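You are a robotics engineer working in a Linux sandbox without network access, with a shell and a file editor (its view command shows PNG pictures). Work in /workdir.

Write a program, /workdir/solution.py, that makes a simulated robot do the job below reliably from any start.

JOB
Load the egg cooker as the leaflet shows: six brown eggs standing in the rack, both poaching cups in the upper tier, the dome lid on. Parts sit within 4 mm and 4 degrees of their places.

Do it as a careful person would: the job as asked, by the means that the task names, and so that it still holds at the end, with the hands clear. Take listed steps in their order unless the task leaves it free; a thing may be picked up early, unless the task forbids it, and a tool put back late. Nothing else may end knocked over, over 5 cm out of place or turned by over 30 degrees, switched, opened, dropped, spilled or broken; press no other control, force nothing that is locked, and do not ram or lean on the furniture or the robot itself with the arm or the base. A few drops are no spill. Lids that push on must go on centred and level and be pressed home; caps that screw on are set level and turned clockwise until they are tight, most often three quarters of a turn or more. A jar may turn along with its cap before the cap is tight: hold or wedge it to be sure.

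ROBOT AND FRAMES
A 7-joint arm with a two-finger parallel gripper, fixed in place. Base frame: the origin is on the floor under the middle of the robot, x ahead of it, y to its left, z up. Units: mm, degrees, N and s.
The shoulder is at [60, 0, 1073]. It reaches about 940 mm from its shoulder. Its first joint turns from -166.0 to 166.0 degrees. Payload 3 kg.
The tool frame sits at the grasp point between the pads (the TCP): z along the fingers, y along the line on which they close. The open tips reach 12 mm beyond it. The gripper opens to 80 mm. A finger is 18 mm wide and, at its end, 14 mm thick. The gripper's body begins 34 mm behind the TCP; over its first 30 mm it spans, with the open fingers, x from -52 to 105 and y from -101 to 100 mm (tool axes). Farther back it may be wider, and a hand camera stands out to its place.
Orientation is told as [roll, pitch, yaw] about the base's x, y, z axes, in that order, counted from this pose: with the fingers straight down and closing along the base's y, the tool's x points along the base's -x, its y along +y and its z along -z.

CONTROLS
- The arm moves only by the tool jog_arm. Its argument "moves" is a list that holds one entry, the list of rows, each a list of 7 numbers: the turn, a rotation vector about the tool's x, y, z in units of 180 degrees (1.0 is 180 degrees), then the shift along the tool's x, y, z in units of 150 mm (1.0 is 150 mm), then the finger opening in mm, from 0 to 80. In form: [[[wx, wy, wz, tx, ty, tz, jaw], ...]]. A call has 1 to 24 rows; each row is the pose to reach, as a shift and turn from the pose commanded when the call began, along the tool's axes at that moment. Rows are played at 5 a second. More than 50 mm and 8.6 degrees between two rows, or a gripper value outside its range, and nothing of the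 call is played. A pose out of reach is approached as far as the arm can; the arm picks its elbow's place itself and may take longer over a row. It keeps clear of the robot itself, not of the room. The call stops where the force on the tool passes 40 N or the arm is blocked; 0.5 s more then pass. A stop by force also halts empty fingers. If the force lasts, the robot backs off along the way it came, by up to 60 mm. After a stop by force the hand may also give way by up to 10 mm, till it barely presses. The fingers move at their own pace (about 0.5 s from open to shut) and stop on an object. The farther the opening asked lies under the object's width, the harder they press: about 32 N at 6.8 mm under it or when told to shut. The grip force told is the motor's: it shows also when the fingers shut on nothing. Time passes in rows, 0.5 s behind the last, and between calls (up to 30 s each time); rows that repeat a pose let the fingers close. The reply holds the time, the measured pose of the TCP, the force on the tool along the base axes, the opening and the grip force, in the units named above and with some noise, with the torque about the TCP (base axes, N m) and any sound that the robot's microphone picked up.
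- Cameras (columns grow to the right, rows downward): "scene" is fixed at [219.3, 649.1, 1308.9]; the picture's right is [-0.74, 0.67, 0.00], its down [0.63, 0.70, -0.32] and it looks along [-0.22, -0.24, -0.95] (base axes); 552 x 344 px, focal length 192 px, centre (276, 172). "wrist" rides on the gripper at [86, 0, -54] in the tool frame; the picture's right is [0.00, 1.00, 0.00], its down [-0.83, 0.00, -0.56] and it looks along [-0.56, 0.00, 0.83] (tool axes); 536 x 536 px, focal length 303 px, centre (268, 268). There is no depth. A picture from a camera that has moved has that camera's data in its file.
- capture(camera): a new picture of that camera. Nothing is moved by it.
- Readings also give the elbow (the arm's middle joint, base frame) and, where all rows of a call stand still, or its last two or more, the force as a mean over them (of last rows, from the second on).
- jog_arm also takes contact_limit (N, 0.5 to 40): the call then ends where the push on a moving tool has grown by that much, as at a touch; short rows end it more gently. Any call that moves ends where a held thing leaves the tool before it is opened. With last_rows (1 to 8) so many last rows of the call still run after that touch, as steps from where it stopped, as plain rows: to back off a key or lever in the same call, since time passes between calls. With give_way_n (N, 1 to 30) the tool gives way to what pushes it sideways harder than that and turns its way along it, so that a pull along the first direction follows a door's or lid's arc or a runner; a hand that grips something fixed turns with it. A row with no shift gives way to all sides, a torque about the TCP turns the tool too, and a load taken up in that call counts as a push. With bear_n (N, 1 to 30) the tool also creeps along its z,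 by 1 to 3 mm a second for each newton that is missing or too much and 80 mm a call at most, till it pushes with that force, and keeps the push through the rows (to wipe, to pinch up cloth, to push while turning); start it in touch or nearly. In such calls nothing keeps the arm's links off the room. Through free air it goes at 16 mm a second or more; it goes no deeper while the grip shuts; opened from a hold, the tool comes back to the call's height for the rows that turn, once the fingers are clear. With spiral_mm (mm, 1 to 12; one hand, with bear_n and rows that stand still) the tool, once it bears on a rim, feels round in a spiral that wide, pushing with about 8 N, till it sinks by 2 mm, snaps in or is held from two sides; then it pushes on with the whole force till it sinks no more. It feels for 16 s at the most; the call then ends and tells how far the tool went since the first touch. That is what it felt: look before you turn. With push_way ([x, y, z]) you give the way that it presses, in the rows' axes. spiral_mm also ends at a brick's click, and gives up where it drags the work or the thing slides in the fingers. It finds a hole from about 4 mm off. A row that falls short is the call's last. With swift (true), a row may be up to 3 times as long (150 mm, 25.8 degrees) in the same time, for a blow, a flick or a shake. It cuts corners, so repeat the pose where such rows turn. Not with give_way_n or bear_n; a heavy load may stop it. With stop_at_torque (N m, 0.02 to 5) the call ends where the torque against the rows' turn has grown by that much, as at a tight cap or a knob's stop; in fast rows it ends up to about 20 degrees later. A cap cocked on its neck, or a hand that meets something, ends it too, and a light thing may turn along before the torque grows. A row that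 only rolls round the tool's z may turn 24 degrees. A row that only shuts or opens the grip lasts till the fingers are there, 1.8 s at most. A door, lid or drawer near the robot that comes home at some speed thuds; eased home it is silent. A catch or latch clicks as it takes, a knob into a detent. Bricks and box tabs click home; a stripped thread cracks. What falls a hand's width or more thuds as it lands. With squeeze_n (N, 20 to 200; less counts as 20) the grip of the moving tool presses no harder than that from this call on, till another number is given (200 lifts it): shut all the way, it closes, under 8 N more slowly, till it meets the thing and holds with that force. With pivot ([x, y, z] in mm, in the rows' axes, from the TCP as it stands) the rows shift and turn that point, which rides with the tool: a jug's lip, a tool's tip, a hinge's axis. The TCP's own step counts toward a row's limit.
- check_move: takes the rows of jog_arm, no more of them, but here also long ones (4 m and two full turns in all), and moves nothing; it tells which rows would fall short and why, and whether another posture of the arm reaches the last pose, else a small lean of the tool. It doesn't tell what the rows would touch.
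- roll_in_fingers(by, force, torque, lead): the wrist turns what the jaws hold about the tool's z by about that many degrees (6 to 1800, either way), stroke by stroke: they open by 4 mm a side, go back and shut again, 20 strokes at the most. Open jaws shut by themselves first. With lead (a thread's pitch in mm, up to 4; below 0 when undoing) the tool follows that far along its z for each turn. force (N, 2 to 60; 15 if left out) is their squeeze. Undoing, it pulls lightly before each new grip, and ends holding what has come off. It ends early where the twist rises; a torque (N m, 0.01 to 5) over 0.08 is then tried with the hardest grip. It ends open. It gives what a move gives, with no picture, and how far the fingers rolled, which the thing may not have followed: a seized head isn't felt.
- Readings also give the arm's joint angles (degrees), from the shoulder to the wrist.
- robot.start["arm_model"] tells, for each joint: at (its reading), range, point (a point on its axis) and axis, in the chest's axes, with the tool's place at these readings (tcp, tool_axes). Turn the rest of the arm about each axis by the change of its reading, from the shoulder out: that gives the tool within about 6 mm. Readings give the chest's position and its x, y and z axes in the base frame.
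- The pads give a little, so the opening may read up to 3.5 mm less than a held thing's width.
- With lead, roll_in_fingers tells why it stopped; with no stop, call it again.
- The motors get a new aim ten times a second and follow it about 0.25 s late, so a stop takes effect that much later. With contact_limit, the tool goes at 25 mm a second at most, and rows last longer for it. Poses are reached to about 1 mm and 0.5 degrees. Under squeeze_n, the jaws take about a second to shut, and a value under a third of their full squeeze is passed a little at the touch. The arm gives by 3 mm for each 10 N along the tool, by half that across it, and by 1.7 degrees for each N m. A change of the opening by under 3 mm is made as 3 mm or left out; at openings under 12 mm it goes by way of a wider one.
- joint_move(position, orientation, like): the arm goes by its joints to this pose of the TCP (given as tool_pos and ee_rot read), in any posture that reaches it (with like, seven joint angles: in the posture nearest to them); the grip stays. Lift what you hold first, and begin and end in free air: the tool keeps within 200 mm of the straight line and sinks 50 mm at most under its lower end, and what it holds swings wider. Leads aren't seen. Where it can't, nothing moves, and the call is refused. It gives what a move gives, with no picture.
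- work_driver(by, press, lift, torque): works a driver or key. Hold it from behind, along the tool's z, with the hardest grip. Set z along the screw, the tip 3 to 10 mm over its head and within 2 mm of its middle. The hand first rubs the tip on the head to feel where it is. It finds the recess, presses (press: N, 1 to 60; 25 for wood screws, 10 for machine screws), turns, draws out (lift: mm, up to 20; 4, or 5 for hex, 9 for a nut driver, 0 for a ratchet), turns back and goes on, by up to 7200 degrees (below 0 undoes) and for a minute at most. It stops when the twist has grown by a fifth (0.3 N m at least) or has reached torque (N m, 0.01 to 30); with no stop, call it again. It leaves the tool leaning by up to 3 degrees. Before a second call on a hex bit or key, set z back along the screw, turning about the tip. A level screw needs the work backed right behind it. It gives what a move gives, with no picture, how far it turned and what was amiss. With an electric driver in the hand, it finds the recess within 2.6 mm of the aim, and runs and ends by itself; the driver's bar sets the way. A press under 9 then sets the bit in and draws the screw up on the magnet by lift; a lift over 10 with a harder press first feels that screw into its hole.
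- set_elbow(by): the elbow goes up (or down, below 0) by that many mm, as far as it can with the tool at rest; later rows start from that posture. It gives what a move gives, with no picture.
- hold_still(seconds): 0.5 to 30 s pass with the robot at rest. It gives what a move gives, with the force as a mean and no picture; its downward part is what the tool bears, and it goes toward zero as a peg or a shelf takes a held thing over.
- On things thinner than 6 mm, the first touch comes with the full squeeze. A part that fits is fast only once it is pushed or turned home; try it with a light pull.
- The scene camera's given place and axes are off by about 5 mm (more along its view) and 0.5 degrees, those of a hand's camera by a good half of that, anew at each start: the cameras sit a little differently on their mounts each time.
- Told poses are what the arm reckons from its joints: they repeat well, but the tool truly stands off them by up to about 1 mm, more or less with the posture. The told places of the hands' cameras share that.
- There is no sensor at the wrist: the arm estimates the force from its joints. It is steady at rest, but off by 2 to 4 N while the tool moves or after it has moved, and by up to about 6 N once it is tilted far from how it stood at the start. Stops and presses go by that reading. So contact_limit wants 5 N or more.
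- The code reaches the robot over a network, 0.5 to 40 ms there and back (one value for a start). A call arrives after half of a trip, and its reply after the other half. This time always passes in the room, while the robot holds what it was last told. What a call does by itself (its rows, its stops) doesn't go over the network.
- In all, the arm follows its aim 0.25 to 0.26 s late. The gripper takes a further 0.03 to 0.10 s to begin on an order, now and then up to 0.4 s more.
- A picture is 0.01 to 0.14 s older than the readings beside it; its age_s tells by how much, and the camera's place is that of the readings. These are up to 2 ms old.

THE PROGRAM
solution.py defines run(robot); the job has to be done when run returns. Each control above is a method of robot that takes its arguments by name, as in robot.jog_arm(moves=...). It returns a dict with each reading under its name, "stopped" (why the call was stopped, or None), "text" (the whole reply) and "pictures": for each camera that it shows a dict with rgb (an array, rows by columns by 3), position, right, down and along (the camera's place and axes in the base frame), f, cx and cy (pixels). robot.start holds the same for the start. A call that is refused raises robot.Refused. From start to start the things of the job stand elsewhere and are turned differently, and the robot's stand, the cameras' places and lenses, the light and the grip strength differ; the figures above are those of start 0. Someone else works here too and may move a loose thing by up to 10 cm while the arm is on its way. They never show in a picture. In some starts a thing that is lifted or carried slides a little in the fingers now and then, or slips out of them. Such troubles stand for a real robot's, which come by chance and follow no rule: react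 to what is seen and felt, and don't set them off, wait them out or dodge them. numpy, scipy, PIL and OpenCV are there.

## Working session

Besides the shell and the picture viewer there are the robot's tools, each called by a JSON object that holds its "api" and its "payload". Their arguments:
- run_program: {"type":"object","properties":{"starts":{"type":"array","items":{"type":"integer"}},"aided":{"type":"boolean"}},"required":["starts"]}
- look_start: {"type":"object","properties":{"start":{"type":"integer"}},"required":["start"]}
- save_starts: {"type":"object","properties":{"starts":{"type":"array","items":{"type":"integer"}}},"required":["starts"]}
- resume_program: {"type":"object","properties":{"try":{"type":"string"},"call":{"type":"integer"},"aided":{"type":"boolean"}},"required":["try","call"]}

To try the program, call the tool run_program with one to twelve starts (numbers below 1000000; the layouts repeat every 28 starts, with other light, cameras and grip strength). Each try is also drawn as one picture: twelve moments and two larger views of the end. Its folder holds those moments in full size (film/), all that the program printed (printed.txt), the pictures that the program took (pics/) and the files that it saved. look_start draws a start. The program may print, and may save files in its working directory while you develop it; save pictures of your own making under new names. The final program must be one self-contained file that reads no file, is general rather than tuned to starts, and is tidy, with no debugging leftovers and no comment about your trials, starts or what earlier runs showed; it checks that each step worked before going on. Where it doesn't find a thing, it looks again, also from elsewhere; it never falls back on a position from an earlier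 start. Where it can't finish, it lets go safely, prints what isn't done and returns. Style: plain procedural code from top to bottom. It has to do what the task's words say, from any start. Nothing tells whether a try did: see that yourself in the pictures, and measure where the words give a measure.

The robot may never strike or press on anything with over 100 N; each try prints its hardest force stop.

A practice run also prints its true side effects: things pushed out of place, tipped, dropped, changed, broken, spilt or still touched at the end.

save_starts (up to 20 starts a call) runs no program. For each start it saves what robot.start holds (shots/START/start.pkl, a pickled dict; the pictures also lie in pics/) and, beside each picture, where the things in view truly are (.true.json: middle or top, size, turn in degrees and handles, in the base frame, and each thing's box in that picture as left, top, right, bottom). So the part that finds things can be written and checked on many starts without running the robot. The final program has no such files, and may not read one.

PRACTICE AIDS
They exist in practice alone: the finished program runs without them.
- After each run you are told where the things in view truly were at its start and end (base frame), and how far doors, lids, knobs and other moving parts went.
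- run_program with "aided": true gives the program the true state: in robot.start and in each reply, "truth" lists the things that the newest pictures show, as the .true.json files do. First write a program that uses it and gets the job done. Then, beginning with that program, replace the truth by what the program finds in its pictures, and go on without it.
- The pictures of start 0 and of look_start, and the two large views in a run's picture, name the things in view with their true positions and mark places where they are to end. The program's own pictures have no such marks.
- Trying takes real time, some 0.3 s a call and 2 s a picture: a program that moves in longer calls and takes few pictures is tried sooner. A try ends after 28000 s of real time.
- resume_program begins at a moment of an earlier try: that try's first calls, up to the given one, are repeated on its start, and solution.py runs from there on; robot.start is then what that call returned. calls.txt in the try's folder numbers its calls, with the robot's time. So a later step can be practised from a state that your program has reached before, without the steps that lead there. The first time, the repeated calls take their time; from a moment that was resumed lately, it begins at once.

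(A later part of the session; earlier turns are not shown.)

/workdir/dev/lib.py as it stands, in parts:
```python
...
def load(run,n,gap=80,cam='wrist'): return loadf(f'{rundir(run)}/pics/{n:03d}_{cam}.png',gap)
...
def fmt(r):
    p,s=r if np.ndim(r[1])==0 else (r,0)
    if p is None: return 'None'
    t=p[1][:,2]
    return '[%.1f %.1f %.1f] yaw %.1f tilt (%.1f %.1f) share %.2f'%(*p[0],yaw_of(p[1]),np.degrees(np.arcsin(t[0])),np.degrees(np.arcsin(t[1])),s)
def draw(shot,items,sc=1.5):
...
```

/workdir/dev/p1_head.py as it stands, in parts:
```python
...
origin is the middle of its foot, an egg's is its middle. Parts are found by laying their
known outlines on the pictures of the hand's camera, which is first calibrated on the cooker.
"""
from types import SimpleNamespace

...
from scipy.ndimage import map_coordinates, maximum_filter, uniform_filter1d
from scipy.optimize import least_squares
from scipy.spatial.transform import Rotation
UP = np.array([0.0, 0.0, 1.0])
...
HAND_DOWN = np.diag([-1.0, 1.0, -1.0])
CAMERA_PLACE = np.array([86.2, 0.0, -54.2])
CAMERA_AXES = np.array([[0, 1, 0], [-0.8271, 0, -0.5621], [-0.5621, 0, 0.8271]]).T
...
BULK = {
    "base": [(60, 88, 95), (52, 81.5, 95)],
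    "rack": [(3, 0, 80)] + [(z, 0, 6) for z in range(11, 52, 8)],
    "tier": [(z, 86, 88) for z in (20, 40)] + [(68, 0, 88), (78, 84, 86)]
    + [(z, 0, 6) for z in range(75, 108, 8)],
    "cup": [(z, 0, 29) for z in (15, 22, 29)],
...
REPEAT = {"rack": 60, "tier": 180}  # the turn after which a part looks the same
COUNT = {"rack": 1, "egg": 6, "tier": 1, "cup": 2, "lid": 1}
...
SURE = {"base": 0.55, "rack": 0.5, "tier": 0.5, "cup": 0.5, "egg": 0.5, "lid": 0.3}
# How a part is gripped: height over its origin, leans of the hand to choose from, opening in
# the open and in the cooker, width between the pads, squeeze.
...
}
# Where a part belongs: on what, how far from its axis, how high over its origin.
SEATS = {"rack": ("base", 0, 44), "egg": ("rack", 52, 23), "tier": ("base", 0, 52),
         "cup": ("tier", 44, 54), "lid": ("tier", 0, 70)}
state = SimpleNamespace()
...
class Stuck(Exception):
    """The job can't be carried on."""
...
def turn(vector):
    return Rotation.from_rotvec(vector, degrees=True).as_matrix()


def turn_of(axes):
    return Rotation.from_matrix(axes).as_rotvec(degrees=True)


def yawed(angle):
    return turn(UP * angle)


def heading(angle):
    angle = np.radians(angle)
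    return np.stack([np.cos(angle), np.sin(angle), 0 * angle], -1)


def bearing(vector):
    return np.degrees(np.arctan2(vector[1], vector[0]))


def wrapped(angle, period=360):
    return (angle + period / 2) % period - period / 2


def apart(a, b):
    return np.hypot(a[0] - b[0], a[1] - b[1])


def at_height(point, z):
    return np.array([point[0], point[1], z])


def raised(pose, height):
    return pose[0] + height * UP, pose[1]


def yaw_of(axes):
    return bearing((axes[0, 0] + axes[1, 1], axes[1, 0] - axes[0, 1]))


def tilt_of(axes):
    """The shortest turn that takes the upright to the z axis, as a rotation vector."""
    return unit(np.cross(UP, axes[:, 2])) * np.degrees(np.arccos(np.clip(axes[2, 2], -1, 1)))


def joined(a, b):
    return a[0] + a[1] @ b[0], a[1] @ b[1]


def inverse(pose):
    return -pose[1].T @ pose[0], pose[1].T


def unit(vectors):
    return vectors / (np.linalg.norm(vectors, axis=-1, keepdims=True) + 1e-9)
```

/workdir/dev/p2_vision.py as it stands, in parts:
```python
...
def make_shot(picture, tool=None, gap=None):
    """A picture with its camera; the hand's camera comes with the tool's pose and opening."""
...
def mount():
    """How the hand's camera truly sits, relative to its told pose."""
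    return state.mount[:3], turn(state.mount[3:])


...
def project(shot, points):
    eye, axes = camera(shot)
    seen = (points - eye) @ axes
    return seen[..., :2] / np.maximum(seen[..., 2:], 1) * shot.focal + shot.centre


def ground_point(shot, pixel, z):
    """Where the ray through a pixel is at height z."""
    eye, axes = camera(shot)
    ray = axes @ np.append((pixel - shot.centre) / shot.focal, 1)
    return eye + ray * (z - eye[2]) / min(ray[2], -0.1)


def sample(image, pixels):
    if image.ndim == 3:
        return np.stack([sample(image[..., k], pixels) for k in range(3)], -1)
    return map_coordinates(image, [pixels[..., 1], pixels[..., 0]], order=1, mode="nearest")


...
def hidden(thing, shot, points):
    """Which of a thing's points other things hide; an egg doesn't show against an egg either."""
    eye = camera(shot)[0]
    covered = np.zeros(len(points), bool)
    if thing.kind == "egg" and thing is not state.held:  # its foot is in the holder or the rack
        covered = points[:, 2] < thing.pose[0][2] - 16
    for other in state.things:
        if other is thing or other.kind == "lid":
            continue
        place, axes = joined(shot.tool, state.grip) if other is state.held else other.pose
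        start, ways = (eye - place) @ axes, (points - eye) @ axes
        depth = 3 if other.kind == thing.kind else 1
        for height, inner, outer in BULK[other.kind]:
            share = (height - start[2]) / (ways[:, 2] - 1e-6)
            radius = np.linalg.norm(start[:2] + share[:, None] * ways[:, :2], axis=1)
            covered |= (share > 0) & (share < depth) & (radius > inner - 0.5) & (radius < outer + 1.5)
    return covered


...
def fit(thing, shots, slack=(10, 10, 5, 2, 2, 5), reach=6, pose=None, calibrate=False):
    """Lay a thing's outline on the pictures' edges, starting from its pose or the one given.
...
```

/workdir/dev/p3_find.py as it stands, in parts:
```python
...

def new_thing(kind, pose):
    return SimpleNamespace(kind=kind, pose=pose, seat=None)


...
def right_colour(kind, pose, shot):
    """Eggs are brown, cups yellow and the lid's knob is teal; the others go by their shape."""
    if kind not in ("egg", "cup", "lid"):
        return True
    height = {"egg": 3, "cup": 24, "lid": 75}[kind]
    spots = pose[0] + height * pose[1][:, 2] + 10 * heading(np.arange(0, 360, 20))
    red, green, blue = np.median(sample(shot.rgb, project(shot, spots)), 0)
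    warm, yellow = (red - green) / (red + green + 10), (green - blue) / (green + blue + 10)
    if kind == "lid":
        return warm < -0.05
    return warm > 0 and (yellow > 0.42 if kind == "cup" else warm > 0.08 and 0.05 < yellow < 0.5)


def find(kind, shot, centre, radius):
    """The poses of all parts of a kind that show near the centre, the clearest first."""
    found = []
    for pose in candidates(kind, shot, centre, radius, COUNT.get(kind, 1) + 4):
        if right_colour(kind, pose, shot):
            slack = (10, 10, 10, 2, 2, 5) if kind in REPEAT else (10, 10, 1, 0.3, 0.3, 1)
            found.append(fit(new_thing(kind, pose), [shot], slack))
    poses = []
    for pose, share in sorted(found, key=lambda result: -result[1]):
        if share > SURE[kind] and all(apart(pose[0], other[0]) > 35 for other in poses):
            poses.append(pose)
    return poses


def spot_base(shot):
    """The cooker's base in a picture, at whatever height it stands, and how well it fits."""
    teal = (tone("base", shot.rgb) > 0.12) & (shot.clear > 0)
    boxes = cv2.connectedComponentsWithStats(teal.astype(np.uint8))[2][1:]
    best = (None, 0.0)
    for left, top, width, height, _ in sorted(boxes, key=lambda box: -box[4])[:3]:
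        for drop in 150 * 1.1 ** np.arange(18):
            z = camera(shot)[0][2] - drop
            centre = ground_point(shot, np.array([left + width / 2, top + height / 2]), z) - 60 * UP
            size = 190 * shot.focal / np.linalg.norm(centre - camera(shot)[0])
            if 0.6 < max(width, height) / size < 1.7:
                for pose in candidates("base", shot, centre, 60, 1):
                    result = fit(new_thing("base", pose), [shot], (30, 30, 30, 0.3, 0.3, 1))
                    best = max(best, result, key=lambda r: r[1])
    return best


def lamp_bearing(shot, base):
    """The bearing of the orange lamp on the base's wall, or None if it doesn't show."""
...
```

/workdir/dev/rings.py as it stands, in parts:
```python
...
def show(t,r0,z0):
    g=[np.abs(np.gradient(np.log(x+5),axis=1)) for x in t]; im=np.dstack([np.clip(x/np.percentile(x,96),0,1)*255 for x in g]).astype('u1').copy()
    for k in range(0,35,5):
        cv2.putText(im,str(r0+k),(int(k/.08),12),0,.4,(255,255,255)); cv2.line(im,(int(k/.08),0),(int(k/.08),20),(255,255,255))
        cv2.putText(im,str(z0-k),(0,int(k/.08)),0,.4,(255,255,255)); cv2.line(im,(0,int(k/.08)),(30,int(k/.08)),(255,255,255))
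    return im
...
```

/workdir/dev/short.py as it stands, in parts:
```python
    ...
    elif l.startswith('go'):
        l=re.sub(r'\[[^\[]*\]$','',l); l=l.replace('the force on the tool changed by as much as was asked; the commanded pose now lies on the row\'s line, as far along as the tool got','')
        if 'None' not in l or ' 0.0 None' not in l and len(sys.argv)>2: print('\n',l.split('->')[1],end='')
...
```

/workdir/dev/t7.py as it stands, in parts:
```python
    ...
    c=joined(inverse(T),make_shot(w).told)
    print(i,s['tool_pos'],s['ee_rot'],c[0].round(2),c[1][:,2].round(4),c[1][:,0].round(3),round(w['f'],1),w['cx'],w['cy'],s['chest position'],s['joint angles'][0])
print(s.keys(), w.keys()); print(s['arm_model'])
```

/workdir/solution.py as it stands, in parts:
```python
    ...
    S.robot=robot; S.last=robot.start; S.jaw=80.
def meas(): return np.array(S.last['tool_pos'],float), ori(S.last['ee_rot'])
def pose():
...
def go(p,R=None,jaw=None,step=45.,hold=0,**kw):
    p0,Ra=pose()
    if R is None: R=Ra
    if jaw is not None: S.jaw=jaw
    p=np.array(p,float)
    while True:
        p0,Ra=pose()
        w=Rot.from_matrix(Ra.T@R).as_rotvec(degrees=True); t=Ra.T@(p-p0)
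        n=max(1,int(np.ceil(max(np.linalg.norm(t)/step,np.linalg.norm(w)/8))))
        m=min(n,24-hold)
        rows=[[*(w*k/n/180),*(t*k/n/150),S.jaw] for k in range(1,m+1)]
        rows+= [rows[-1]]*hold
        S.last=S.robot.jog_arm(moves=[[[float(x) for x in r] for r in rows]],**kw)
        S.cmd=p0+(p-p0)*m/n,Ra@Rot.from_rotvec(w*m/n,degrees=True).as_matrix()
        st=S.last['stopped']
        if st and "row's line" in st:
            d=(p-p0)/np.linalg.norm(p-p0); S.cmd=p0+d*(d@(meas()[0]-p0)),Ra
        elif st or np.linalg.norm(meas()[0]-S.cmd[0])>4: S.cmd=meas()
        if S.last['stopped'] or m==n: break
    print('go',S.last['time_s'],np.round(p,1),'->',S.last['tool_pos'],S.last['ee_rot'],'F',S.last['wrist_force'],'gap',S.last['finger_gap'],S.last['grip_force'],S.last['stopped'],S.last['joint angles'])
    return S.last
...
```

View /workdir/dev/m.png

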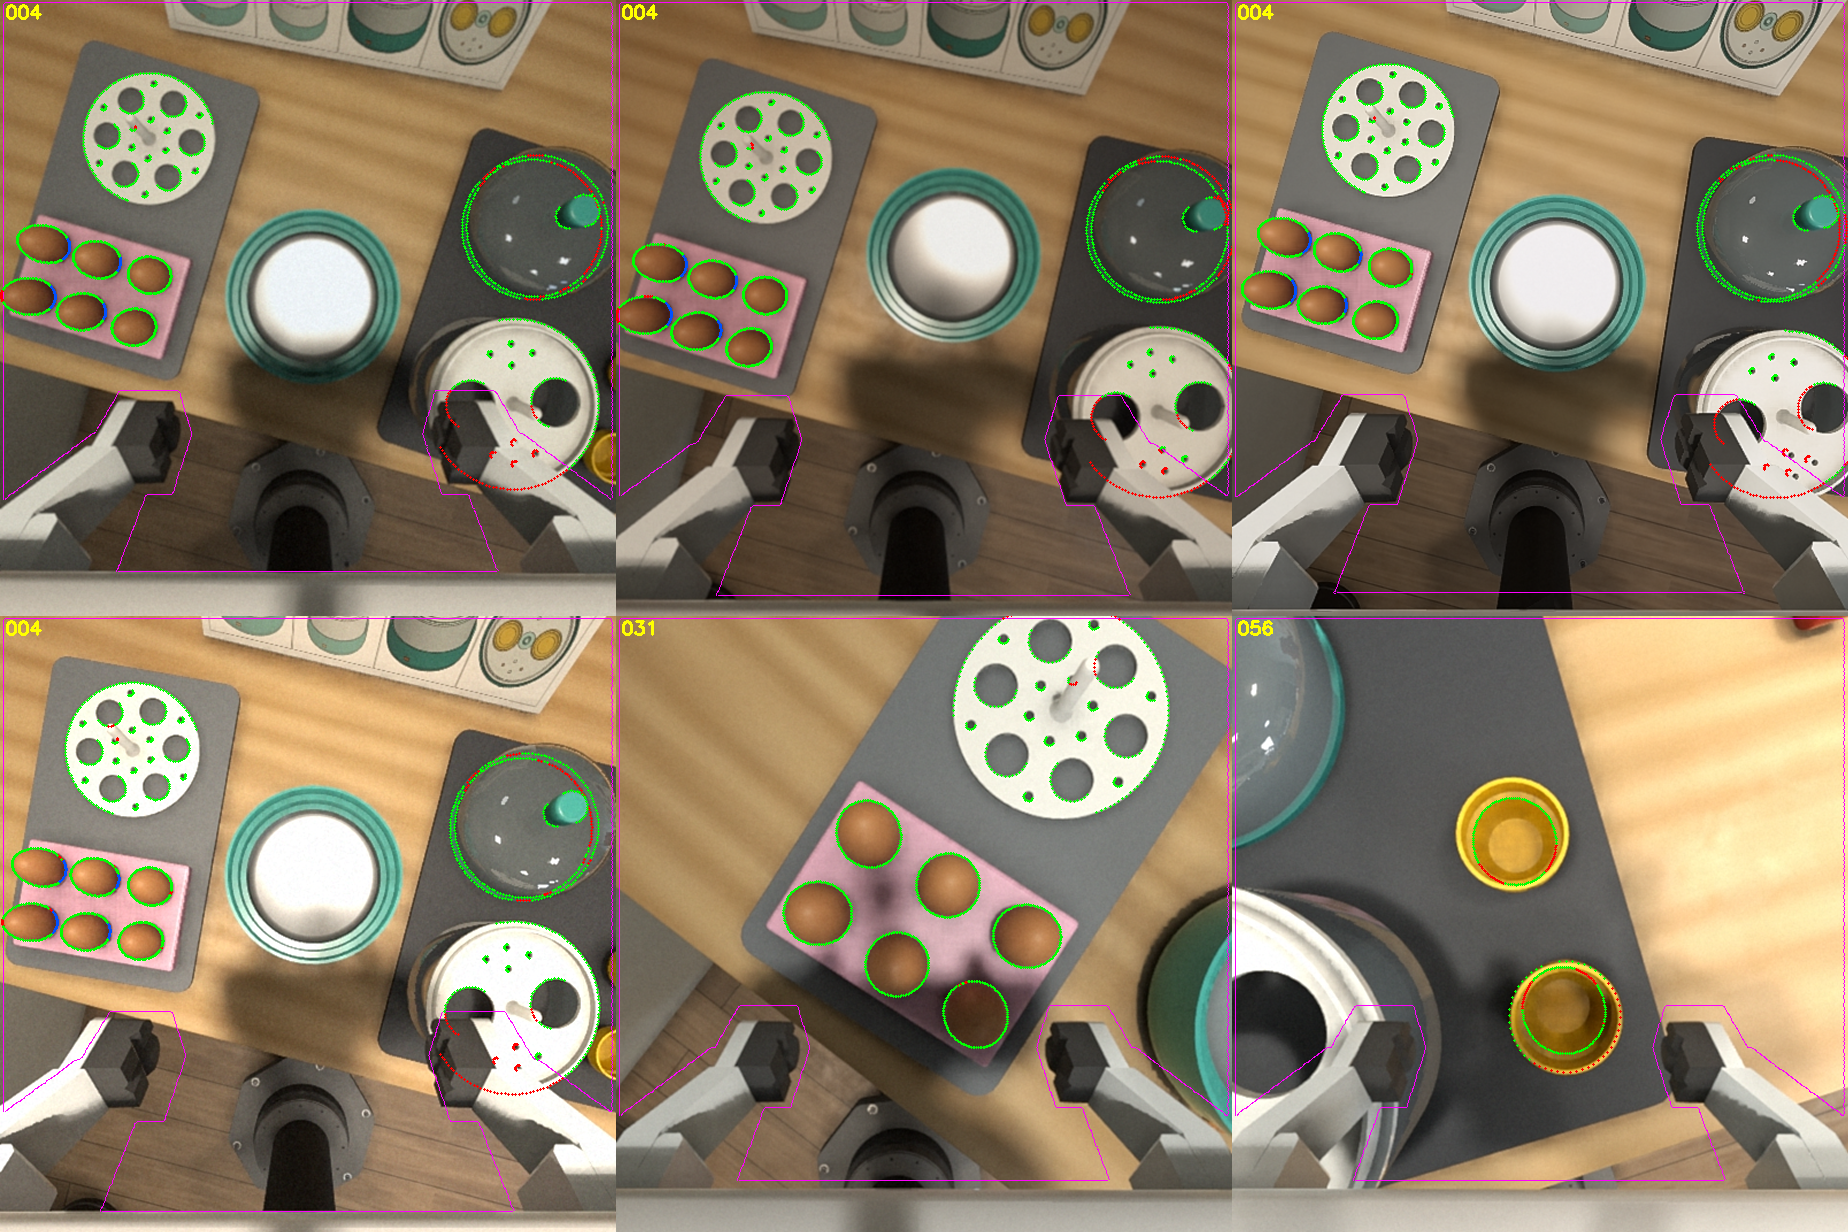

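```bash
cd /workdir && cat > dev/t12.py <<'EOF'
exec(open('/workdir/dev/lib.py').read())
R={}
for i in range(28):
    s=pickle.load(open(f'shots/{i}/start.pkl','rb'))
    for c in ('scene','wrist'):
        p=s['pictures'][c]; rgb=p['rgb'].astype(float)
        for t in json.load(open(f'shots/{i}/pics/000_{c}.true.json'))['things']:
            k='egg' if 'brown' in t['name'] else 'cup' if 'cup' in t['name'] else None
            if not k: continue
            l,tp,r,b=t['box']; u,v=(l+r)//2,(tp+b)//2
            if min(r-l,b-tp)<12: continue
            col=np.median(rgb[v-3:v+4,u-3:u+4].reshape(-1,3),0); R.setdefault((k,c),[]).append([(col[1]-col[2])/(col[0]-col[2]+1e-3),(col[0]-col[2])/(col[0]+col[2]+10)])
for k,v in R.items():
    v=np.array(v); v=v[v[:,1]>.2]; print(k,len(v),np.percentile(v,[0,2,10,50,90,98,100],axis=0).round(2).T)
for run,n,pts in (('005',56,[(588,252,772),(661,320,772)]),('009_start1',4,[(212,696,786)]),('009_start1',26,[(212,696,786)]),('009_start3',168,[(606,245,772)])):
    s=load(run,n)
    for q in pts:
        col=np.median(sample(s.rgb,project(s,np.array(q)+10*heading(np.arange(0,360,20)))),0); print(col,(col[1]-col[2])/(col[0]-col[2]))
EOF
python dev/t12.py
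```

```text
Traceback (most recent call last):
  File "/workdir/dev/t12.py", line 10, in <module>
    l,tp,r,b=t['box']; u,v=(l+r)//2,(tp+b)//2
             ~^^^^^^^
KeyError: 'box'
```

```bash
cd /workdir && sed -i "s/if not k: continue/if not k or 'box' not in t: continue/" dev/t12.py && python dev/t12.py
```

```text
('egg', 'scene') 155 [[0.36 0.37 0.39 0.43 0.47 0.51 0.54]
 [0.28 0.29 0.35 0.4  0.44 0.46 0.46]]
('cup', 'scene') 56 [[0.58 0.59 0.61 0.66 0.71 0.79 0.8 ]
 [0.43 0.45 0.53 0.63 0.75 0.79 0.79]]
('egg', 'wrist') 74 [[0.28 0.29 0.37 0.42 0.45 0.47 0.47]
 [0.32 0.33 0.34 0.41 0.44 0.46 0.47]]
('cup', 'wrist') 40 [[0.61 0.61 0.62 0.66 0.69 0.72 0.72]
 [0.41 0.54 0.64 0.71 0.78 0.81 0.85]]
[133.65369   95.13191   31.104588] 0.62435776
[198.55264  145.91891   53.764687] 0.6364771
[150.522    99.22545  58.26298] 0.4439942
[50.964954 33.117012 17.582901] 0.46534318
[85.17856  59.48827  11.724606] 0.6502532
```

```bash
cd /workdir && python - <<'EOF'
p='dev/p3_find.py'; s=open(p).read()
old=s[s.index("    warm, yellow ="):s.index("def find(")]
s=s.replace(old,'''    if kind == "lid":
        return green > 1.1 * red
    hue = (green - blue) / max(red - blue, 1)
    return red > 1.3 * blue and (0.555 < hue < 1 if kind == "cup" else 0.15 < hue < 0.555)


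''')
s=s.replace('''def new_thing(kind, pose):
    return SimpleNamespace(kind=kind, pose=pose, seat=None)
''','''def new_thing(kind, pose, known=False):
    """slot is the bearing of its seat on the part under it, once it has been put there."""
    return SimpleNamespace(kind=kind, pose=pose, known=known, slot=None)


def the(kind):
    return next(thing for thing in state.things if thing.kind == kind)


def loose(kind):
    return [thing for thing in state.things if thing.kind == kind and thing.slot is None]
''')
s=s.replace('''def spot_base(shot):''','''def note_places(kind, poses):
    """Give the loose things of a kind the nearest of these poses; return those that got one."""
    seated = [t for t in state.things if t.kind == kind and t.slot is not None]
    poses = [pose for pose in poses if all(apart(pose[0], t.pose[0]) > 25 for t in seated)]
    things, noted = loose(kind), []
    costs = np.array([[apart(t.pose[0], pose[0]) ** 2 for pose in poses] for t in things])
    pairs = dict(zip(*linear_sum_assignment(costs.reshape(len(things), len(poses)))[::-1]))
    for k, pose in enumerate(poses):
        if k in pairs:
            things[pairs[k]].pose = pose
            noted.append(things[pairs[k]])
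        elif len(seated) + len(loose(kind)) < COUNT[kind]:
            state.things.append(new_thing(kind, pose, known=True))
            noted.append(state.things[-1])
    return noted


def best_fit(thing, shots, starts, slack, reach):
    """Fit from one starting pose after the other, till the outline lies well."""
    best = (thing.pose, 0.0)
    for pose in starts:
        best = max(best, fit(thing, shots, slack, reach, pose), key=lambda result: result[1])
        if best[1] > SURE[thing.kind] + 0.25:
            break
    return best


def spot_base(shot):''')
open(p,'w').write(s)
p='dev/p2_vision.py'; s=open(p).read()
s=s.replace('''        if other is thing or other.kind == "lid":''','''        if other is thing or other.kind == "lid" or (other.kind == thing.kind and not thing.known):''')
open(p,'w').write(s)
p='dev/p1_head.py'; s=open(p).read()
s=s.replace("import least_squares","import least_squares, linear_sum_assignment")
old=s[s.index("# How a part is gripped"):s.index("# Where a part belongs")]
s=s.replace(old,'''# How a part is handled: height of the grip over its origin, leans of the hand to choose from,
# opening outside and inside the cooker, width between the pads, squeeze, and the height over
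# its seat at which it is checked before it goes in.
Grip = namedtuple("Grip", "height leans wide narrow width squeeze hover")
GRIPS = {
    "rack": Grip(33, (34, 42, 50), 50, 40, 11.5, 40, 28),
    "egg": Grip(1, (0, 12, 24), 54, 47, 39.7, 20, 25),
    "tier": Grip(93, (34, 42), 50, 40, 11.5, 60, 60),
    "cup": Grip(30, (0, 12, 24), 76, 68, 57, 20, 35),
    "lid": Grip(75, (25, 35, 45), 60, 60, 31, 60, 50),
}
''')
s=s.replace("from types import","from collections import namedtuple\nfrom types import")
open(p,'w').write(s)
EOF
cat > dev/p4_move.py <<'EOF'
# ---------------------------------------------------------------- moving

def tool_pose():
    turned = Rotation.from_euler("xyz", state.reading["ee_rot"], degrees=True).as_matrix()
    return np.array(state.reading["tool_pos"], float), turned @ HAND_DOWN


def azimuth(point):
    return bearing(point - state.shoulder)


def hand_axes(outward, lean, spin):
    """Fingers leaning toward a bearing; at a spin of 180 the camera is on that side."""
    return yawed(outward) @ turn((0, -lean, 0)) @ yawed(spin) @ HAND_DOWN


def lean_and_spin(pose):
    """The hand's lean as a rotation vector, and its spin counted from the way out of the arm."""
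    lean = tilt_of(pose[1] @ HAND_DOWN)
    yaw = yaw_of(turn(-lean) @ pose[1] @ HAND_DOWN)
    return lean, wrapped(yaw - azimuth(pose[0]) - 47) + 47


def reachable(pose):
    wrist = pose[0] - 207 * pose[1][:, 2] - state.shoulder
    along = wrist @ pose[1][:, 2]
    stretch = np.hypot(along, np.linalg.norm(wrist - along * pose[1][:, 2]) - 88)
    return stretch < 714 and -105 < lean_and_spin(pose)[1] < 200


def hand_points(opening):
    """Points on the fingers and on the front of the gripper's body, in the tool's frame."""
    fingers = [(x, side * (opening / 2 + y), z) for side in (-1, 1) for x in (-9, 0, 9)
               for y, z in ((0, 12), (7, 12), (14.5, 12), (0, -4), (14.5, -4), (20.5, -12), (26.5, -20))]
    body = [(x, y, -34) for x in (-40, 0, 50, 100) for y in range(-100, 101, 25)]
    return np.array(fingers + body)


def rings(but):
    """The rings of all things but one: x, y, height, inner radius, outer radius."""
    return np.array([(*(thing.pose[0] + height * thing.pose[1][:, 2]), inner, outer)
                     for thing in state.things if thing is not but
                     for height, inner, outer in BULK[thing.kind]]).reshape(-1, 5)


def safe_level(start, goal):
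    """The height at which the hand and its load clear everything between two poses."""
    near = rings(state.held)
    way = (goal[0] - start[0])[:2]
    share = np.clip((near[:, :2] - start[0][:2]) @ way / (way @ way + 1), 0, 1)
    off = np.linalg.norm(start[0][:2] + share[:, None] * way - near[:, :2], axis=1)
    top = near[off < near[:, 4] + 150, 2].max(initial=state.table + 60)
    hang = max(-(hand_points(80) @ axes[2]).min() for axes in (start[1], goal[1]))
    if state.held:
        hang = max(hang, -(start[1] @ state.grip[0])[2] + (28 if state.held.kind == "egg" else 0))
    return top + hang + 16


def line(start, goal, step=40):
    """Poses from start to goal in steps that a row can take, within the wrist's range."""
    (lean_a, spin_a), (lean_b, spin_b) = lean_and_spin(start), lean_and_spin(goal)
    yaw_a, yaw_b = spin_a + azimuth(start[0]), spin_b + azimuth(goal[0])
    turning = np.hypot(yaw_b - yaw_a, np.linalg.norm(lean_b - lean_a))
    count = int(max(np.linalg.norm(goal[0] - start[0]) / step, turning / 6.5)) + 1
    return [(start[0] + s * (goal[0] - start[0]),
             turn(lean_a + s * (lean_b - lean_a)) @ yawed(yaw_a + s * (yaw_b - yaw_a)) @ HAND_DOWN)
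            for s in np.arange(1, count + 1) / count]


def follow(poses, **options):
    """Play the poses as rows. Returns True if a touch or a force ended the move."""
    for first in range(0, len(poses), 20):
        start, chunk = state.aim, poses[first:first + 20]
        steps = [joined(inverse(start), pose) for pose in chunk]
        rows = [[*map(float, turn_of(axes) / 180), *map(float, shift / 150), float(state.jaw)]
                for shift, axes in steps]
        state.reading = state.robot.jog_arm(moves=[rows], **options)
        stopped, measured = state.reading["stopped"], tool_pose()
        state.aim = chunk[-1]
        if stopped and "row's line" in stopped and "contact_limit" in options:
            way = unit(chunk[-1][0] - chunk[0][0])
            state.aim = chunk[-1][0] + way * (way @ (measured[0] - chunk[-1][0])), chunk[-1][1]
        elif stopped or np.linalg.norm(measured[0] - state.aim[0]) > 4:
            state.aim = measured
        if state.held and state.reading["finger_gap"] < GRIPS[state.held.kind].width - 7:
            raise Slipped
        if stopped:
            return True
    return False


def travel(goal):
    """Go to a pose, over everything that stands on the way, and come to rest there."""
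    for _ in range(3):
        corners = [state.aim, goal]
        turning = np.linalg.norm(turn_of(goal[1] @ state.aim[1].T))
        if apart(state.aim[0], goal[0]) > 8 or turning > 10:
            level = safe_level(state.aim, goal)
            corners[1:1] = [raised(pose, level - pose[0][2]) for pose in corners if pose[0][2] < level]
        poses = []
        for start, end in zip(corners, corners[1:]):
            poses += line(start, end) + [end]
        if follow(poses + [goal]):
            follow(line(state.aim, raised(state.aim, 40), 10))
        elif np.linalg.norm(tool_pose()[0] - goal[0]) < 4:
            return
    raise Stuck("the hand can't get to where it should be")


def lower(goal, beyond, force):
    """Come straight down on a pose till something is touched; returns the height left over it."""
    follow(line(state.aim, (at_height(goal[0], state.aim[0][2]), goal[1])))
    near = raised(goal, 9)
    poses = line(state.aim, near, 5) + line(near, raised(goal, -beyond), 3)
    follow(poses + poses[-1:] * 2, contact_limit=force)
    return tool_pose()[0][2] - goal[0][2]


def set_fingers(opening, **options):
    state.jaw = opening
    follow([state.aim] * (4 if opening else 6), **options)


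def rise(height):
    start = raised(state.aim, 15)
    follow(line(state.aim, start, 5) + line(start, raised(state.aim, height), 20))


def snap():
    picture = state.robot.capture(camera="wrist")["pictures"]["wrist"]
    return make_shot(picture, tool_pose(), state.reading["finger_gap"])


def look_from(pose):
    """A picture from this pose of the hand, or from as near to it as the arm gets."""
    for _ in range(30):
        if not reachable(pose):
            pose = pose[0] - 10 * heading(azimuth(pose[0])), pose[1]
    travel(pose)
    return snap()


def look_at(point, distance, axes):
    return look_from((point - axes @ (distance * CAMERA_AXES[:, 2] + CAMERA_PLACE), axes))


EOF
cat > dev/p5_job.py <<'EOF'
# ---------------------------------------------------------------- looking round

def find_base():
    """Find the cooker's base in the first pictures, or else by looking round, and look at it."""
    pictures = state.robot.start["pictures"]
    shots = [make_shot(pictures["scene"]),
             make_shot(pictures["wrist"], tool_pose(), state.reading["finger_gap"])]
    home = state.aim[0]
    state.table = home[2] - 200
    for swing, spin in ((0, 180), (-20, 180), (-20, 90), (0, 0), (-45, 180), (15, 180)):
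        pose, share = max((spot_base(shot) for shot in shots), key=lambda result: result[1])
        if share > SURE["base"]:
            state.table = pose[0][2]
            shot = look_at(pose[0], 400, hand_axes(azimuth(pose[0]), 34, 180))
            pose, share = spot_base(shot)
            if share > SURE["base"]:
                state.things.append(new_thing("base", pose, known=True))
                state.table = pose[0][2]
                return shot
        point = state.shoulder + yawed(swing) @ (home - state.shoulder)
        shots = [look_from((point, hand_axes(azimuth(point), 34, spin)))]
    raise Stuck("the cooker's base was not found")


def survey(kinds):
    """Look over the table on both sides of the cooker till all loose parts of these kinds show."""
    base = the("base").pose[0]
    found = {kind: [] for kind in kinds}
    for swing, lean, spin in ((20, 34, 180), (-24, 34, 180), (0, 34, 180), (20, 10, 90), (-24, 10, 90),
                              (-24, 0, -90), (20, 0, -90), (0, 0, 0), (0, 0, 180)):
        point = at_height(state.shoulder + yawed(swing) @ (base - state.shoulder), state.table + 290)
        shot = look_from((point - 30 * heading(azimuth(point)), hand_axes(azimuth(point), lean, spin)))
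        middle = ground_point(shot, shot.centre - (0, 40), state.table)
        for kind in kinds:
            seated = [t.pose for t in state.things if t.kind == kind and t.slot is not None]
            for pose in find(kind, shot, at_height(middle, resting_height(kind)), 300):
                if all(apart(pose[0], other[0]) > 30 for other in found[kind] + seated):
                    found[kind].append(pose)
            if len(found[kind]) + len(seated) >= COUNT[kind]:
                kinds = [other for other in kinds if other != kind]
        if not kinds:
            break
    for kind, poses in found.items():
        noted = note_places(kind, poses)
        state.things = [t for t in state.things if t.kind != kind or t.slot is not None
                        or any(t is other for other in noted)]


def resting_height(kind):
    """About the height of a part's origin while it waits on a board, an egg in its holder."""
    return state.table + (43 if kind == "egg" else 8)


def look_at_lamp(side):
    return look_at(the("base").pose[0] + 30 * UP, 250, hand_axes(side + 180, 25, 0))


def read_lamp():
    """The base's yaw, from the lamp on its wall; the rack and the tier are lined up with it."""
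    base = the("base")
    for swing in (0, 45, -45, 90, -90):
        side = azimuth(base.pose[0]) + 180 + swing
        lamp = lamp_bearing(look_at_lamp(side), base.pose[0])
        if lamp is not None and abs(wrapped(lamp - side)) > 12 and abs(wrapped(lamp - side + swing)) < 90:
            lamp = lamp_bearing(look_at_lamp(lamp), base.pose[0])
        if lamp is not None:
            base.pose = base.pose[0], yawed(lamp + 90)
            return
    raise Stuck("the lamp that tells the base's front was not found")


def calibrate(far):
    """Fit the mount of the hand's camera and the base's place to views from all round."""
    base = the("base")
    for _ in range(3):
        over = base.pose[0] + 115 * UP
        shots = [look_from((over, hand_axes(azimuth(over), lean, spin)))
                 for lean, spin in ((30, 180), (0, 180), (0, 90), (0, 0), (0, -90))]
        slack = (10, 10, 10, 0.01, 0.01, 0.01)
        rough, _ = fit(base, [far] + shots, slack, 25, calibrate=True)
        mount_before = state.mount
        pose, share = fit(base, [far] + shots, slack, 25, rough, calibrate=True)
        if share > SURE["base"]:
            base.pose, state.table = pose, pose[0][2]
            return
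        state.mount = np.zeros(6)
        far = look_at(base.pose[0], 400, hand_axes(azimuth(base.pose[0]), 34, 180))
        base.pose = spot_base(far)[0] or base.pose
    raise Stuck("the views of the base don't agree")


# ---------------------------------------------------------------- choosing grips

def seat(kind, slot):
    support, offset, height = SEATS[kind]
    point, yaw = the(support).pose[0], yaw_of(the(support).pose[1])
    return point + offset * heading(yaw + slot) + height * UP, yawed(yaw)


def misfit(thing):
    """How far a thing is from its seat: mm and degrees."""
    point, axes = seat(thing.kind, thing.slot)
    angle = np.linalg.norm(tilt_of(thing.pose[1]))
    if thing.kind in REPEAT:
        angle = np.hypot(angle, wrapped(yaw_of(thing.pose[1]) - yaw_of(axes), REPEAT[thing.kind]))
    return np.linalg.norm(thing.pose[0] - point), angle


def crowding(tool, opening, near):
    """A cost that grows quickly as the hand in this pose comes close to the rings."""
    points = tool[0] + hand_points(opening) @ tool[1].T
    radius = np.linalg.norm(points[:, None, :2] - near[:, :2], axis=-1)
    aside = np.maximum(radius - near[:, 4], near[:, 3] - radius)
    room = np.maximum(aside, points[:, None, 2] - near[:, 2]).min(1)
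    return np.exp(-np.maximum(room, -15) / 2.5).sum()


def best_tool(options, thing, opening):
    """The index of the reachable pose that keeps clearest of other things and suits the arm."""
    near, costs = rings(thing), []
    for tool in options:
        lean, spin = lean_and_spin(tool)
        size = np.linalg.norm(lean)
        awkward = abs(wrapped(bearing(lean) + 90 - azimuth(tool[0]))) * size / 34 + size * 3
        cost = crowding(tool, opening, near) + 0.02 * awkward + 0.001 * abs(spin - 45)
        costs.append(cost if reachable(tool) and reachable(raised(tool, 50)) else np.inf)
    if min(costs) == np.inf:
        raise Stuck(f"the arm can't reach there with the {thing.kind}")
    return int(np.argmin(costs))


def opening_for(thing):
    grip = GRIPS[thing.kind]
    return grip.narrow if apart(thing.pose[0], the("base").pose[0]) < 90 else grip.wide


def grip_point(thing, slot):
    """An egg that goes between two others is held higher, to keep the fingers over the rim."""
    height = GRIPS[thing.kind].height
    if thing.kind == "egg":
        taken = {t.slot for t in state.things if t.kind == "egg"}
        height += 4.5 * ({(slot - 60) % 360, (slot + 60) % 360} <= taken)
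    return thing.pose[0] + height * thing.pose[1][:, 2]


def grasp_pose(thing, slot, hold):
    tilt = tilt_of(thing.pose[1])
    return grip_point(thing, slot), turn(tilt) @ hand_axes(*hold, 180)


def choose_hold(thing, slot):
    """The bearing and the lean of the hand with which to take a thing."""
    holds = [(outward, lean) for lean in GRIPS[thing.kind].leans for outward in range(0, 360, 5)]
    options = [grasp_pose(thing, slot, hold) for hold in holds]
    return holds[best_tool(options, thing, opening_for(thing))]


# ---------------------------------------------------------------- taking and putting

def pick_out(thing, shot):
    """Bring a thing's pose up to date from one picture; False if it doesn't show there."""
    if thing.slot is not None:
        pose, share = fit(thing, [shot], (3, 3, 2, 3, 3, 3), 10)
        if share > SURE[thing.kind]:
            thing.pose = pose
        return True
    noted = note_places(thing.kind, find(thing.kind, shot, thing.pose[0], 140))
    return any(thing is other for other in noted)


def study(thing, slot):
    """Measure a thing from two sides and stay over it. Returns the hold, or None if it's gone."""
    for _ in range(3):
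        state.jaw = opening_for(thing)
        point, axes = grasp_pose(thing, slot, choose_hold(thing, slot))
        spin = lean_and_spin((point, axes))[1]
        aside = (point + 100 * UP, axes @ yawed(90 if spin > 45 else -90))
        shots = [look_from(aside)]
        if not pick_out(thing, shots[0]):
            return None
        if apart(thing.pose[0], point) > 40:
            continue
        hold = choose_hold(thing, slot)
        shots.append(look_from(raised(grasp_pose(thing, slot, hold), 50)))
        starts = [raised(thing.pose, height) for height in (0, -7, 7)]
        pose, share = best_fit(thing, shots, starts, (8, 8, 8, 4, 4, 5), 12)
        if share > SURE[thing.kind]:
            thing.pose = pose
            return hold
    return None


def take(thing, slot, hold):
    grip, grasp = GRIPS[thing.kind], grasp_pose(thing, slot, hold)
    if lower(grasp, 0, 8) > 3:
        raise Slipped
    set_fingers(0, squeeze_n=grip.squeeze)
    if abs(state.reading["finger_gap"] - grip.width) > 4:
        raise Slipped
    state.held, state.grip = thing, joined(inverse(tool_pose()), thing.pose)
    thing.slot = None
    rise(40)


def check_grip(shot):
    """Measure how the part sits in the fingers; it may have slid or swung between the pads."""
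    thing, tool = state.held, shot.tool
    starts = [joined(tool, joined((np.zeros(3), turn((0, swing, 0))), state.grip))
              for swing in (0, 7, -7, 14, -14)]
    starts = [raised(pose, -drop) for pose in starts for drop in (0, 5)]
    pose, share = best_fit(thing, [shot], starts, (3, 3, 3, 3, 3, 3), 12)
    if share > SURE[thing.kind]:
        state.grip = joined(inverse(tool), pose)


def check_support(kind, shot):
    """Measure the part that the held one goes on; False if it isn't seen where it was."""
    support = the(SEATS[kind][0])
    pose, share = fit(support, [shot], (3, 3, 0.1, 0.01, 0.01, 1), 6)
    if share > SURE[support.kind]:
        support.pose = pose
    return share > SURE[support.kind]


def put(thing, slot):
    """Set the held part on its seat and let go."""
    grip = GRIPS[thing.kind]

    def tool_for(angle):
        point, axes = seat(thing.kind, slot)
        return joined((point, axes @ yawed(angle)), inverse(state.grip))

    angles = range(0, 360, REPEAT.get(thing.kind, 3))
    angle = angles[best_tool([tool_for(a) for a in angles], thing, grip.narrow)]
    for _ in range(6):
        goal = tool_for(angle)
        travel(raised(goal, grip.hover))
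        shot = snap()
        check_grip(shot)
        check_support(thing.kind, shot)
        change = joined(inverse(goal), tool_for(angle))
        if np.linalg.norm(change[0]) > 3 or np.linalg.norm(turn_of(change[1])) > 3:
            continue
        if lower(tool_for(angle), 7, 6) < 3:
            break
    else:
        raise Stuck(f"the {thing.kind} doesn't go into its seat")
    thing.pose, thing.slot = joined(tool_pose(), state.grip), slot
    state.held = None
    set_fingers(grip.narrow)
    rise(50)


def install(kind, slot):
    """Bring a part of this kind to its seat, and see that it sits there."""
    thing, puts = None, 0
    for _ in range(10):
        if thing is None:
            if not loose(kind):
                survey([kind])
            if not loose(kind):
                raise Stuck(f"no {kind} was found")
            thing = min(loose(kind), key=lambda t: apart(t.pose[0], the("base").pose[0]))
        hold = study(thing, slot)
        if hold is None:
            thing.slot, thing = None, None
            survey([kind])
            continue
        if thing.slot is not None and max(misfit(thing)) < min(2 + 0.6 * puts, 4):
            return
        opening = opening_for(thing)
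        try:
            take(thing, slot, hold)
            put(thing, slot)
            puts += 1
        except Slipped:
            state.held, thing.slot = None, None
            set_fingers(opening)
            rise(60)
    raise Stuck(f"the {kind} could not be seated")


def run(robot):
    state.robot, state.reading, state.jaw = robot, robot.start, 80
    state.aim, state.mount, state.things, state.held = tool_pose(), np.zeros(6), [], None
    state.shoulder = np.add(robot.start["chest position"], robot.start["arm_model"]["point"][1])
    steps = [("rack", 0), *(("egg", slot) for slot in range(0, 360, 60)),
             ("tier", 0), ("cup", 0), ("cup", 180), ("lid", 0)]
    try:
        far = find_base()
        survey(list(COUNT))
        calibrate(far)
        read_lamp()
        while steps:
            install(*steps[0])
            steps.pop(0)
        print("The egg cooker is loaded.")
    except (Stuck, robot.Refused) as trouble:
        print(f"Stopped: {trouble}. Not done: {', '.join(kind for kind, _ in steps)}.")
    rise(80)
EOF
cat > dev/tail.py <<'EOF'


# ================= development logging
import pickle as _pk, traceback as _tb, time as _time
_L = SimpleNamespace(truth=[], f=None, n=0, rec=[], last={})
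_NAME = {"base": "base", "rack": "rack", "egg": "brown", "tier": "tier", "cup": "cup", "lid": "lid"}
_MID = {"base": 30, "rack": 25.5, "egg": 0, "tier": 53.5, "cup": 14.5, "lid": 41}
def _log(*a):
    print("%6.1f #%d" % (state.reading["time_s"], _L.n), *a, file=_L.f, flush=True)
def _f(p): return "[%.1f %.1f %.1f] yaw %.1f tilt(%.1f %.1f)" % (*p[0], yaw_of(p[1]), *np.degrees(np.arcsin(p[1][:2, 2])))
def _vs(kind, pose):
    mid = pose[0] + _MID[kind] * pose[1][:, 2]
    c = [t for t in _L.truth if _NAME[kind] in t["name"] and "leaflet" not in t["name"]]
    if not c: return _f(pose)
    t = min(c, key=lambda t: np.linalg.norm(mid - t["centre"]))
    return _f(pose) + " ERR (%.1f %.1f %.1f) yaw %s truetilt %s" % (*(mid - t["centre"]), "%.1f" % wrapped(yaw_of(pose[1]) - t["yaw"], REPEAT.get(kind, 360)) if kind in ("rack", "tier", "base") else "-", t["tilt"])
class _R:
    def __init__(s, r): s.r = r; s.start = r.start; s.Refused = r.Refused
    def capture(s, **k):
        r = s.r.capture(**k); _L.n += 1
        t = r.get("truth", []); _L.truth = t["things"] if isinstance(t, dict) else t
        _L.rec.append(dict(n=_L.n, tool=tool_pose(), gap=state.reading["finger_gap"], truth=_L.truth, mount=state.mount.copy(),
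             things=[(t.kind, t.pose, t.slot, t is state.held) for t in state.things], grip=getattr(state, "grip", None)))
        for x in _L.truth:
            old = _L.last.setdefault(x["name"], [])
            d = min([np.linalg.norm(np.subtract(y, x["centre"])) for y in old] + [1e4])
            if d > 3:
                old.append(x["centre"])
                if 1e4 > d > 6 and _L.n > 1 and len(old) > (6 if "brown" in x["name"] else 2 if "cup" in x["name"] else 1) and apart(x["centre"], state.aim[0]) > 12 and x["centre"][2] < 805: _log("MOVED?", x["name"], x["centre"], x["yaw"], x["tilt"], round(d))
        return r
    def jog_arm(s, **k):
        r = s.r.jog_arm(**k)
        if r["stopped"] and "as much as was asked" not in r["stopped"]: _log("STOP", r["stopped"][:110], r["tool_pos"], r["finger_gap"], r["wrist_force"])
        if "sound" in r["text"].lower() or "heard" in r["text"].lower(): _log("SOUND", [l for l in r["text"].split("\n") if "sound" in l.lower() or "heard" in l.lower()])
        return r
    def __getattr__(s, n): return getattr(s.r, n)
def _wrap(name, after):
    old = globals()[name]
    def new(*a, **k):
        try: r = old(*a, **k)
        except Slipped: 
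            _log("SLIPPED in", name, state.reading["tool_pos"], state.reading["finger_gap"]); raise
        after(r, *a, **k); return r
    globals()[name] = new
def _bf(r, *a, **k): _L.share = r[1]
_wrap("best_fit", _bf)
_wrap("survey", lambda r, kinds: _log("survey", kinds, [(t.kind, t.pose[0].round().tolist()) for t in state.things if t.kind in kinds]))
_wrap("calibrate", lambda r, *a: _log("calib", state.mount.round(2), _vs("base", the("base").pose)))
_wrap("read_lamp", lambda r: _log("lamp", _vs("base", the("base").pose)))
_wrap("study", lambda r, t, s: _log("study", t.kind, s, r, _vs(t.kind, t.pose), "share %.2f" % getattr(_L, "share", 0), "" if t.slot is None else "MISFIT %.1f %.1f" % misfit(t)))
_wrap("check_grip", lambda r, shot: _log("  grip", state.held.kind, state.grip[0].round(1), _vs(state.held.kind, joined(shot.tool, state.grip)), "share %.2f" % _L.share, "gap", state.reading["finger_gap"]))
_wrap("check_support", lambda r, kind, shot: _log("  support", r, _vs(SEATS[kind][0], the(SEATS[kind][0]).pose)))
_wrap("lower", lambda r, goal, beyond, force: _log("  lower %.1f" % r, (tool_pose()[0] - goal[0]).round(1), state.reading["wrist_force"], "spin %.0f" % lean_and_spin(goal)[1]))
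_wrap("take", lambda r, *a: None)
_wrap("put", lambda r, *a: None)
_run = run
def run(robot):
    _L.f = open("log.txt", "w"); t0 = _time.process_time()
    try: _run(_R(robot))
    except Exception: print(_tb.format_exc()[-700:])
    _log("end cpu %.0f" % (_time.process_time() - t0))
    _pk.dump(_L.rec, open("rec.pkl", "wb"))
EOF
cat > dev/build.sh <<'EOF'
#!/bin/bash
cd /workdir; cat dev/p[1-9]_*.py > solution.py
[ "$1" = final ] || cat dev/tail.py >> solution.py
python -c "import ast;ast.parse(open('solution.py').read())" && wc -l solution.py
EOF
chmod +x dev/build.sh; dev/build.sh
```

```text
982 solution.py
```

{"api": "run_program", "payload": {"starts": [0], "aided": true}}

```text
start 0: the program ran to its end; ended at 160 s after 80 calls; force stops 0; side effects: cooker egg2 is still touched; picture: runs/010_start0/film.png
truly, at the start (base frame, mm): egg cooker base middle [404.0, 612.0, 770.0], turned -44.0 degrees; egg rack middle [274.0, 855.0, 773.0], turned -28.0 degrees; brown egg middle [85.0, 726.0, 783.0], turned -41.0 degrees; brown egg middle [132.0, 686.0, 783.0], turned -41.0 degrees; brown egg middle [180.0, 646.0, 783.0], turned -41.0 degrees; brown egg middle [124.0, 773.0, 783.0], turned -41.0 degrees; brown egg middle [172.0, 733.0, 783.0], turned -41.0 degrees; brown egg middle [219.0, 694.0, 783.0], turned -41.0 degrees; upper tier middle [497.0, 385.0, 801.0], turned -27.0 degrees; poaching cup middle [588.0, 252.0, 762.0], turned -47.0 degrees; poaching cup middle [661.0, 320.0, 762.0], turned -47.0 degrees; dome lid middle [648.0, 528.0, 789.0], turned -47.0 degrees; pink egg holder middle [152.0, 710.0, 756.0], turned -40.0 degrees
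truly, at the end (base frame, mm): egg cooker base middle [404.0, 612.0, 770.0], turned -44.0 degrees; egg rack middle [404.0, 613.0, 809.0], turned -44.0 degrees; brown egg middle [85.0, 726.0, 783.0], turned -41.0 degrees; brown egg middle [132.0, 686.0, 783.0], turned -41.0 degrees; brown egg middle [417.0, 659.0, 914.0], turned -69.0 degrees; brown egg middle [125.0, 773.0, 783.0], turned -41.0 degrees; brown egg middle [172.0, 733.0, 783.0], turned -41.0 degrees; brown egg middle [453.0, 627.0, 807.0], turned -124.0 degrees; upper tier middle [497.0, 385.0, 801.0], turned -27.0 degrees; poaching cup middle [588.0, 252.0, 762.0], turned -47.0 degrees; grey cutting board middle [216.0, 786.0, 744.0], turned -40.0 degrees; pink egg holder middle [152.0, 709.0, 756.0], turned -40.0 degrees; egg cooker leaflet middle [683.0, 862.0, 873.0], turned -42.0 degrees; black cutting board middle [611.0, 417.0, 744.0], turned -47.0 degrees
Stopped: the egg doesn't go into its seat. Not done: egg, egg, egg, egg, egg, tier, cup, cup, lid.
```

```bash
cd /workdir && ls runs/010_start0; cat runs/010_start0/log.txt | cut -c1-230
```

```text
calls.txt
film
film.png
log.txt
pics
printed.txt
rec.pkl
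solution.py
  21.4 #3 survey ['rack', 'egg', 'tier', 'cup', 'lid'] [('rack', [274.0, 853.0, 741.0]), ('egg', [124.0, 773.0, 775.0]), ('egg', [83.0, 725.0, 775.0]), ('egg', [171.0, 733.0, 775.0]), ('egg', [131.0, 685.0, 775.0]), ('egg', [219.0
  40.0 #8 calib [ 0.56 -0.66 -7.1   0.13 -0.01 -0.13] [403.8 612.3 740.0] yaw 0.0 tilt(0.0 0.0) ERR (-0.2 0.3 0.0) yaw 44.0 truetilt 0
  47.1 #10 lamp [403.8 612.3 740.0] yaw -44.5 tilt(0.0 0.0) ERR (-0.2 0.3 0.0) yaw -0.5 truetilt 0
  58.0 #12 study rack 0 (75, 34) [274.2 855.1 748.5] yaw 32.0 tilt(0.0 -0.2) ERR (0.3 0.1 1.0) yaw -0.0 truetilt 0 share 0.98 
  62.5 #12   lower 0.6 [0.1 0.4 0.6] [0.0, 0.2, 0.0] spin 179
  69.5 #13   grip rack [-19.3   0.1  28. ] [404.1 612.7 812.1] yaw 15.6 tilt(-0.2 -0.0) ERR (0.0 0.7 0.6) yaw -0.4 truetilt 0 share 0.87 gap 11.5
  69.5 #13   support True [404.1 612.4 740.1] yaw -44.5 tilt(-0.0 0.0) ERR (0.1 0.4 0.1) yaw -0.5 truetilt 0
  73.0 #13   lower 0.1 [0.  0.6 0.1] [-1.0, 0.5, 0.1] spin 178
  85.0 #15 study rack 0 (60, 34) [404.3 613.0 784.4] yaw 15.5 tilt(0.1 -0.2) ERR (0.4 -0.1 0.9) yaw -0.5 truetilt 0 share 0.76 MISFIT 0.7 0.2
  93.2 #17 study egg 0 (280, 0) [219.4 693.7 783.2] yaw 0.0 tilt(0.2 1.2) ERR (0.4 -0.3 0.2) yaw - truetilt 2 share 0.97 
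  97.3 #17   lower 0.2 [ 0.5 -0.2  0.2] [0.6, 0.4, 1.8] spin 23
 106.7 #18   grip egg [-1.6  0.   2. ] [455.7 626.7 830.8] yaw -83.6 tilt(1.2 0.9) ERR (0.7 0.7 -1.2) yaw - truetilt 1 share 0.87 gap 39.4
 106.7 #18   support True [404.4 612.7 784.3] yaw 15.6 tilt(0.1 -0.2) ERR (0.4 -0.3 0.8) yaw -0.4 truetilt 0
 110.2 #18   lower -0.8 [ 0.2  0.6 -0.8] [-1.4, 1.1, 0.5] spin -41
 122.3 #20 study egg 0 (195, 0) [453.6 627.1 807.0] yaw -83.6 tilt(1.9 -1.6) ERR (0.6 0.1 -0.0) yaw - truetilt 0 share 0.81 MISFIT 1.0 2.4
 130.3 #22 study egg 60 (305, 0) [179.7 646.5 782.4] yaw -0.0 tilt(0.6 2.2) ERR (-0.3 0.5 -0.6) yaw - truetilt 2 share 0.97 
 134.6 #22   lower -0.0 [-0.1 -0.4 -0. ] [1.0, 2.5, 0.0] spin 45
 142.1 #23   grip egg [-0.7  0.1  1.7] [417.0 663.8 831.4] yaw -29.3 tilt(0.0 -4.4) ERR (-0.0 0.8 -0.6) yaw - truetilt 1 share 0.74 gap 39.2
 142.1 #23   support True [403.7 612.9 784.2] yaw 15.5 tilt(0.1 -0.2) ERR (-0.3 -0.1 0.7) yaw -0.5 truetilt 0
 144.1 #24   grip egg [-3.8  0.3  3.5] [416.1 665.7 830.1] yaw -29.3 tilt(-3.6 13.8) ERR (-0.9 3.7 -2.9) yaw - truetilt 5 share 0.67 gap 39.2
 144.1 #24   support True [403.9 612.8 784.2] yaw 15.5 tilt(0.1 -0.2) ERR (-0.1 -0.3 0.7) yaw -0.5 truetilt 0
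 147.7 #25   grip egg [-2.9  0.1  2.8] [416.7 661.9 832.9] yaw -29.8 tilt(0.4 -5.1) ERR (-0.3 3.9 -1.1) yaw - truetilt 9 share 0.73 gap 39.2
 147.7 #25   support True [403.5 613.1 784.2] yaw 15.6 tilt(0.1 -0.2) ERR (-0.5 0.0 0.7) yaw -0.4 truetilt 0
 149.8 #26   grip egg [-0.1  0.   1.1] [416.7 660.1 833.5] yaw -30.2 tilt(2.8 -10.3) ERR (-0.3 0.1 -0.5) yaw - truetilt 5 share 0.74 gap 39.2
 149.8 #26   support True [403.7 612.9 784.2] yaw 15.6 tilt(0.1 -0.2) ERR (-0.3 -0.1 0.7) yaw -0.4 truetilt 0
 153.1 #27   grip egg [-3.7  0.4  3.5] [415.5 666.5 828.9] yaw -29.8 tilt(-3.6 14.0) ERR (-0.5 3.5 -3.1) yaw - truetilt 6 share 0.73 gap 39.2
 153.1 #27   support True [403.6 613.0 784.2] yaw 15.5 tilt(0.1 -0.2) ERR (-0.3 -0.1 0.7) yaw -0.5 truetilt 0
 156.6 #28   grip egg [-2.5  0.1  2.7] [416.8 662.3 832.7] yaw -29.8 tilt(1.3 -6.7) ERR (-0.2 3.3 -1.3) yaw - truetilt 8 share 0.68 gap 39.2
 156.6 #28   support True [403.7 613.2 784.1] yaw 15.6 tilt(0.1 -0.2) ERR (-0.3 0.1 0.6) yaw -0.4 truetilt 0
 159.6 #28 end cpu 20
```

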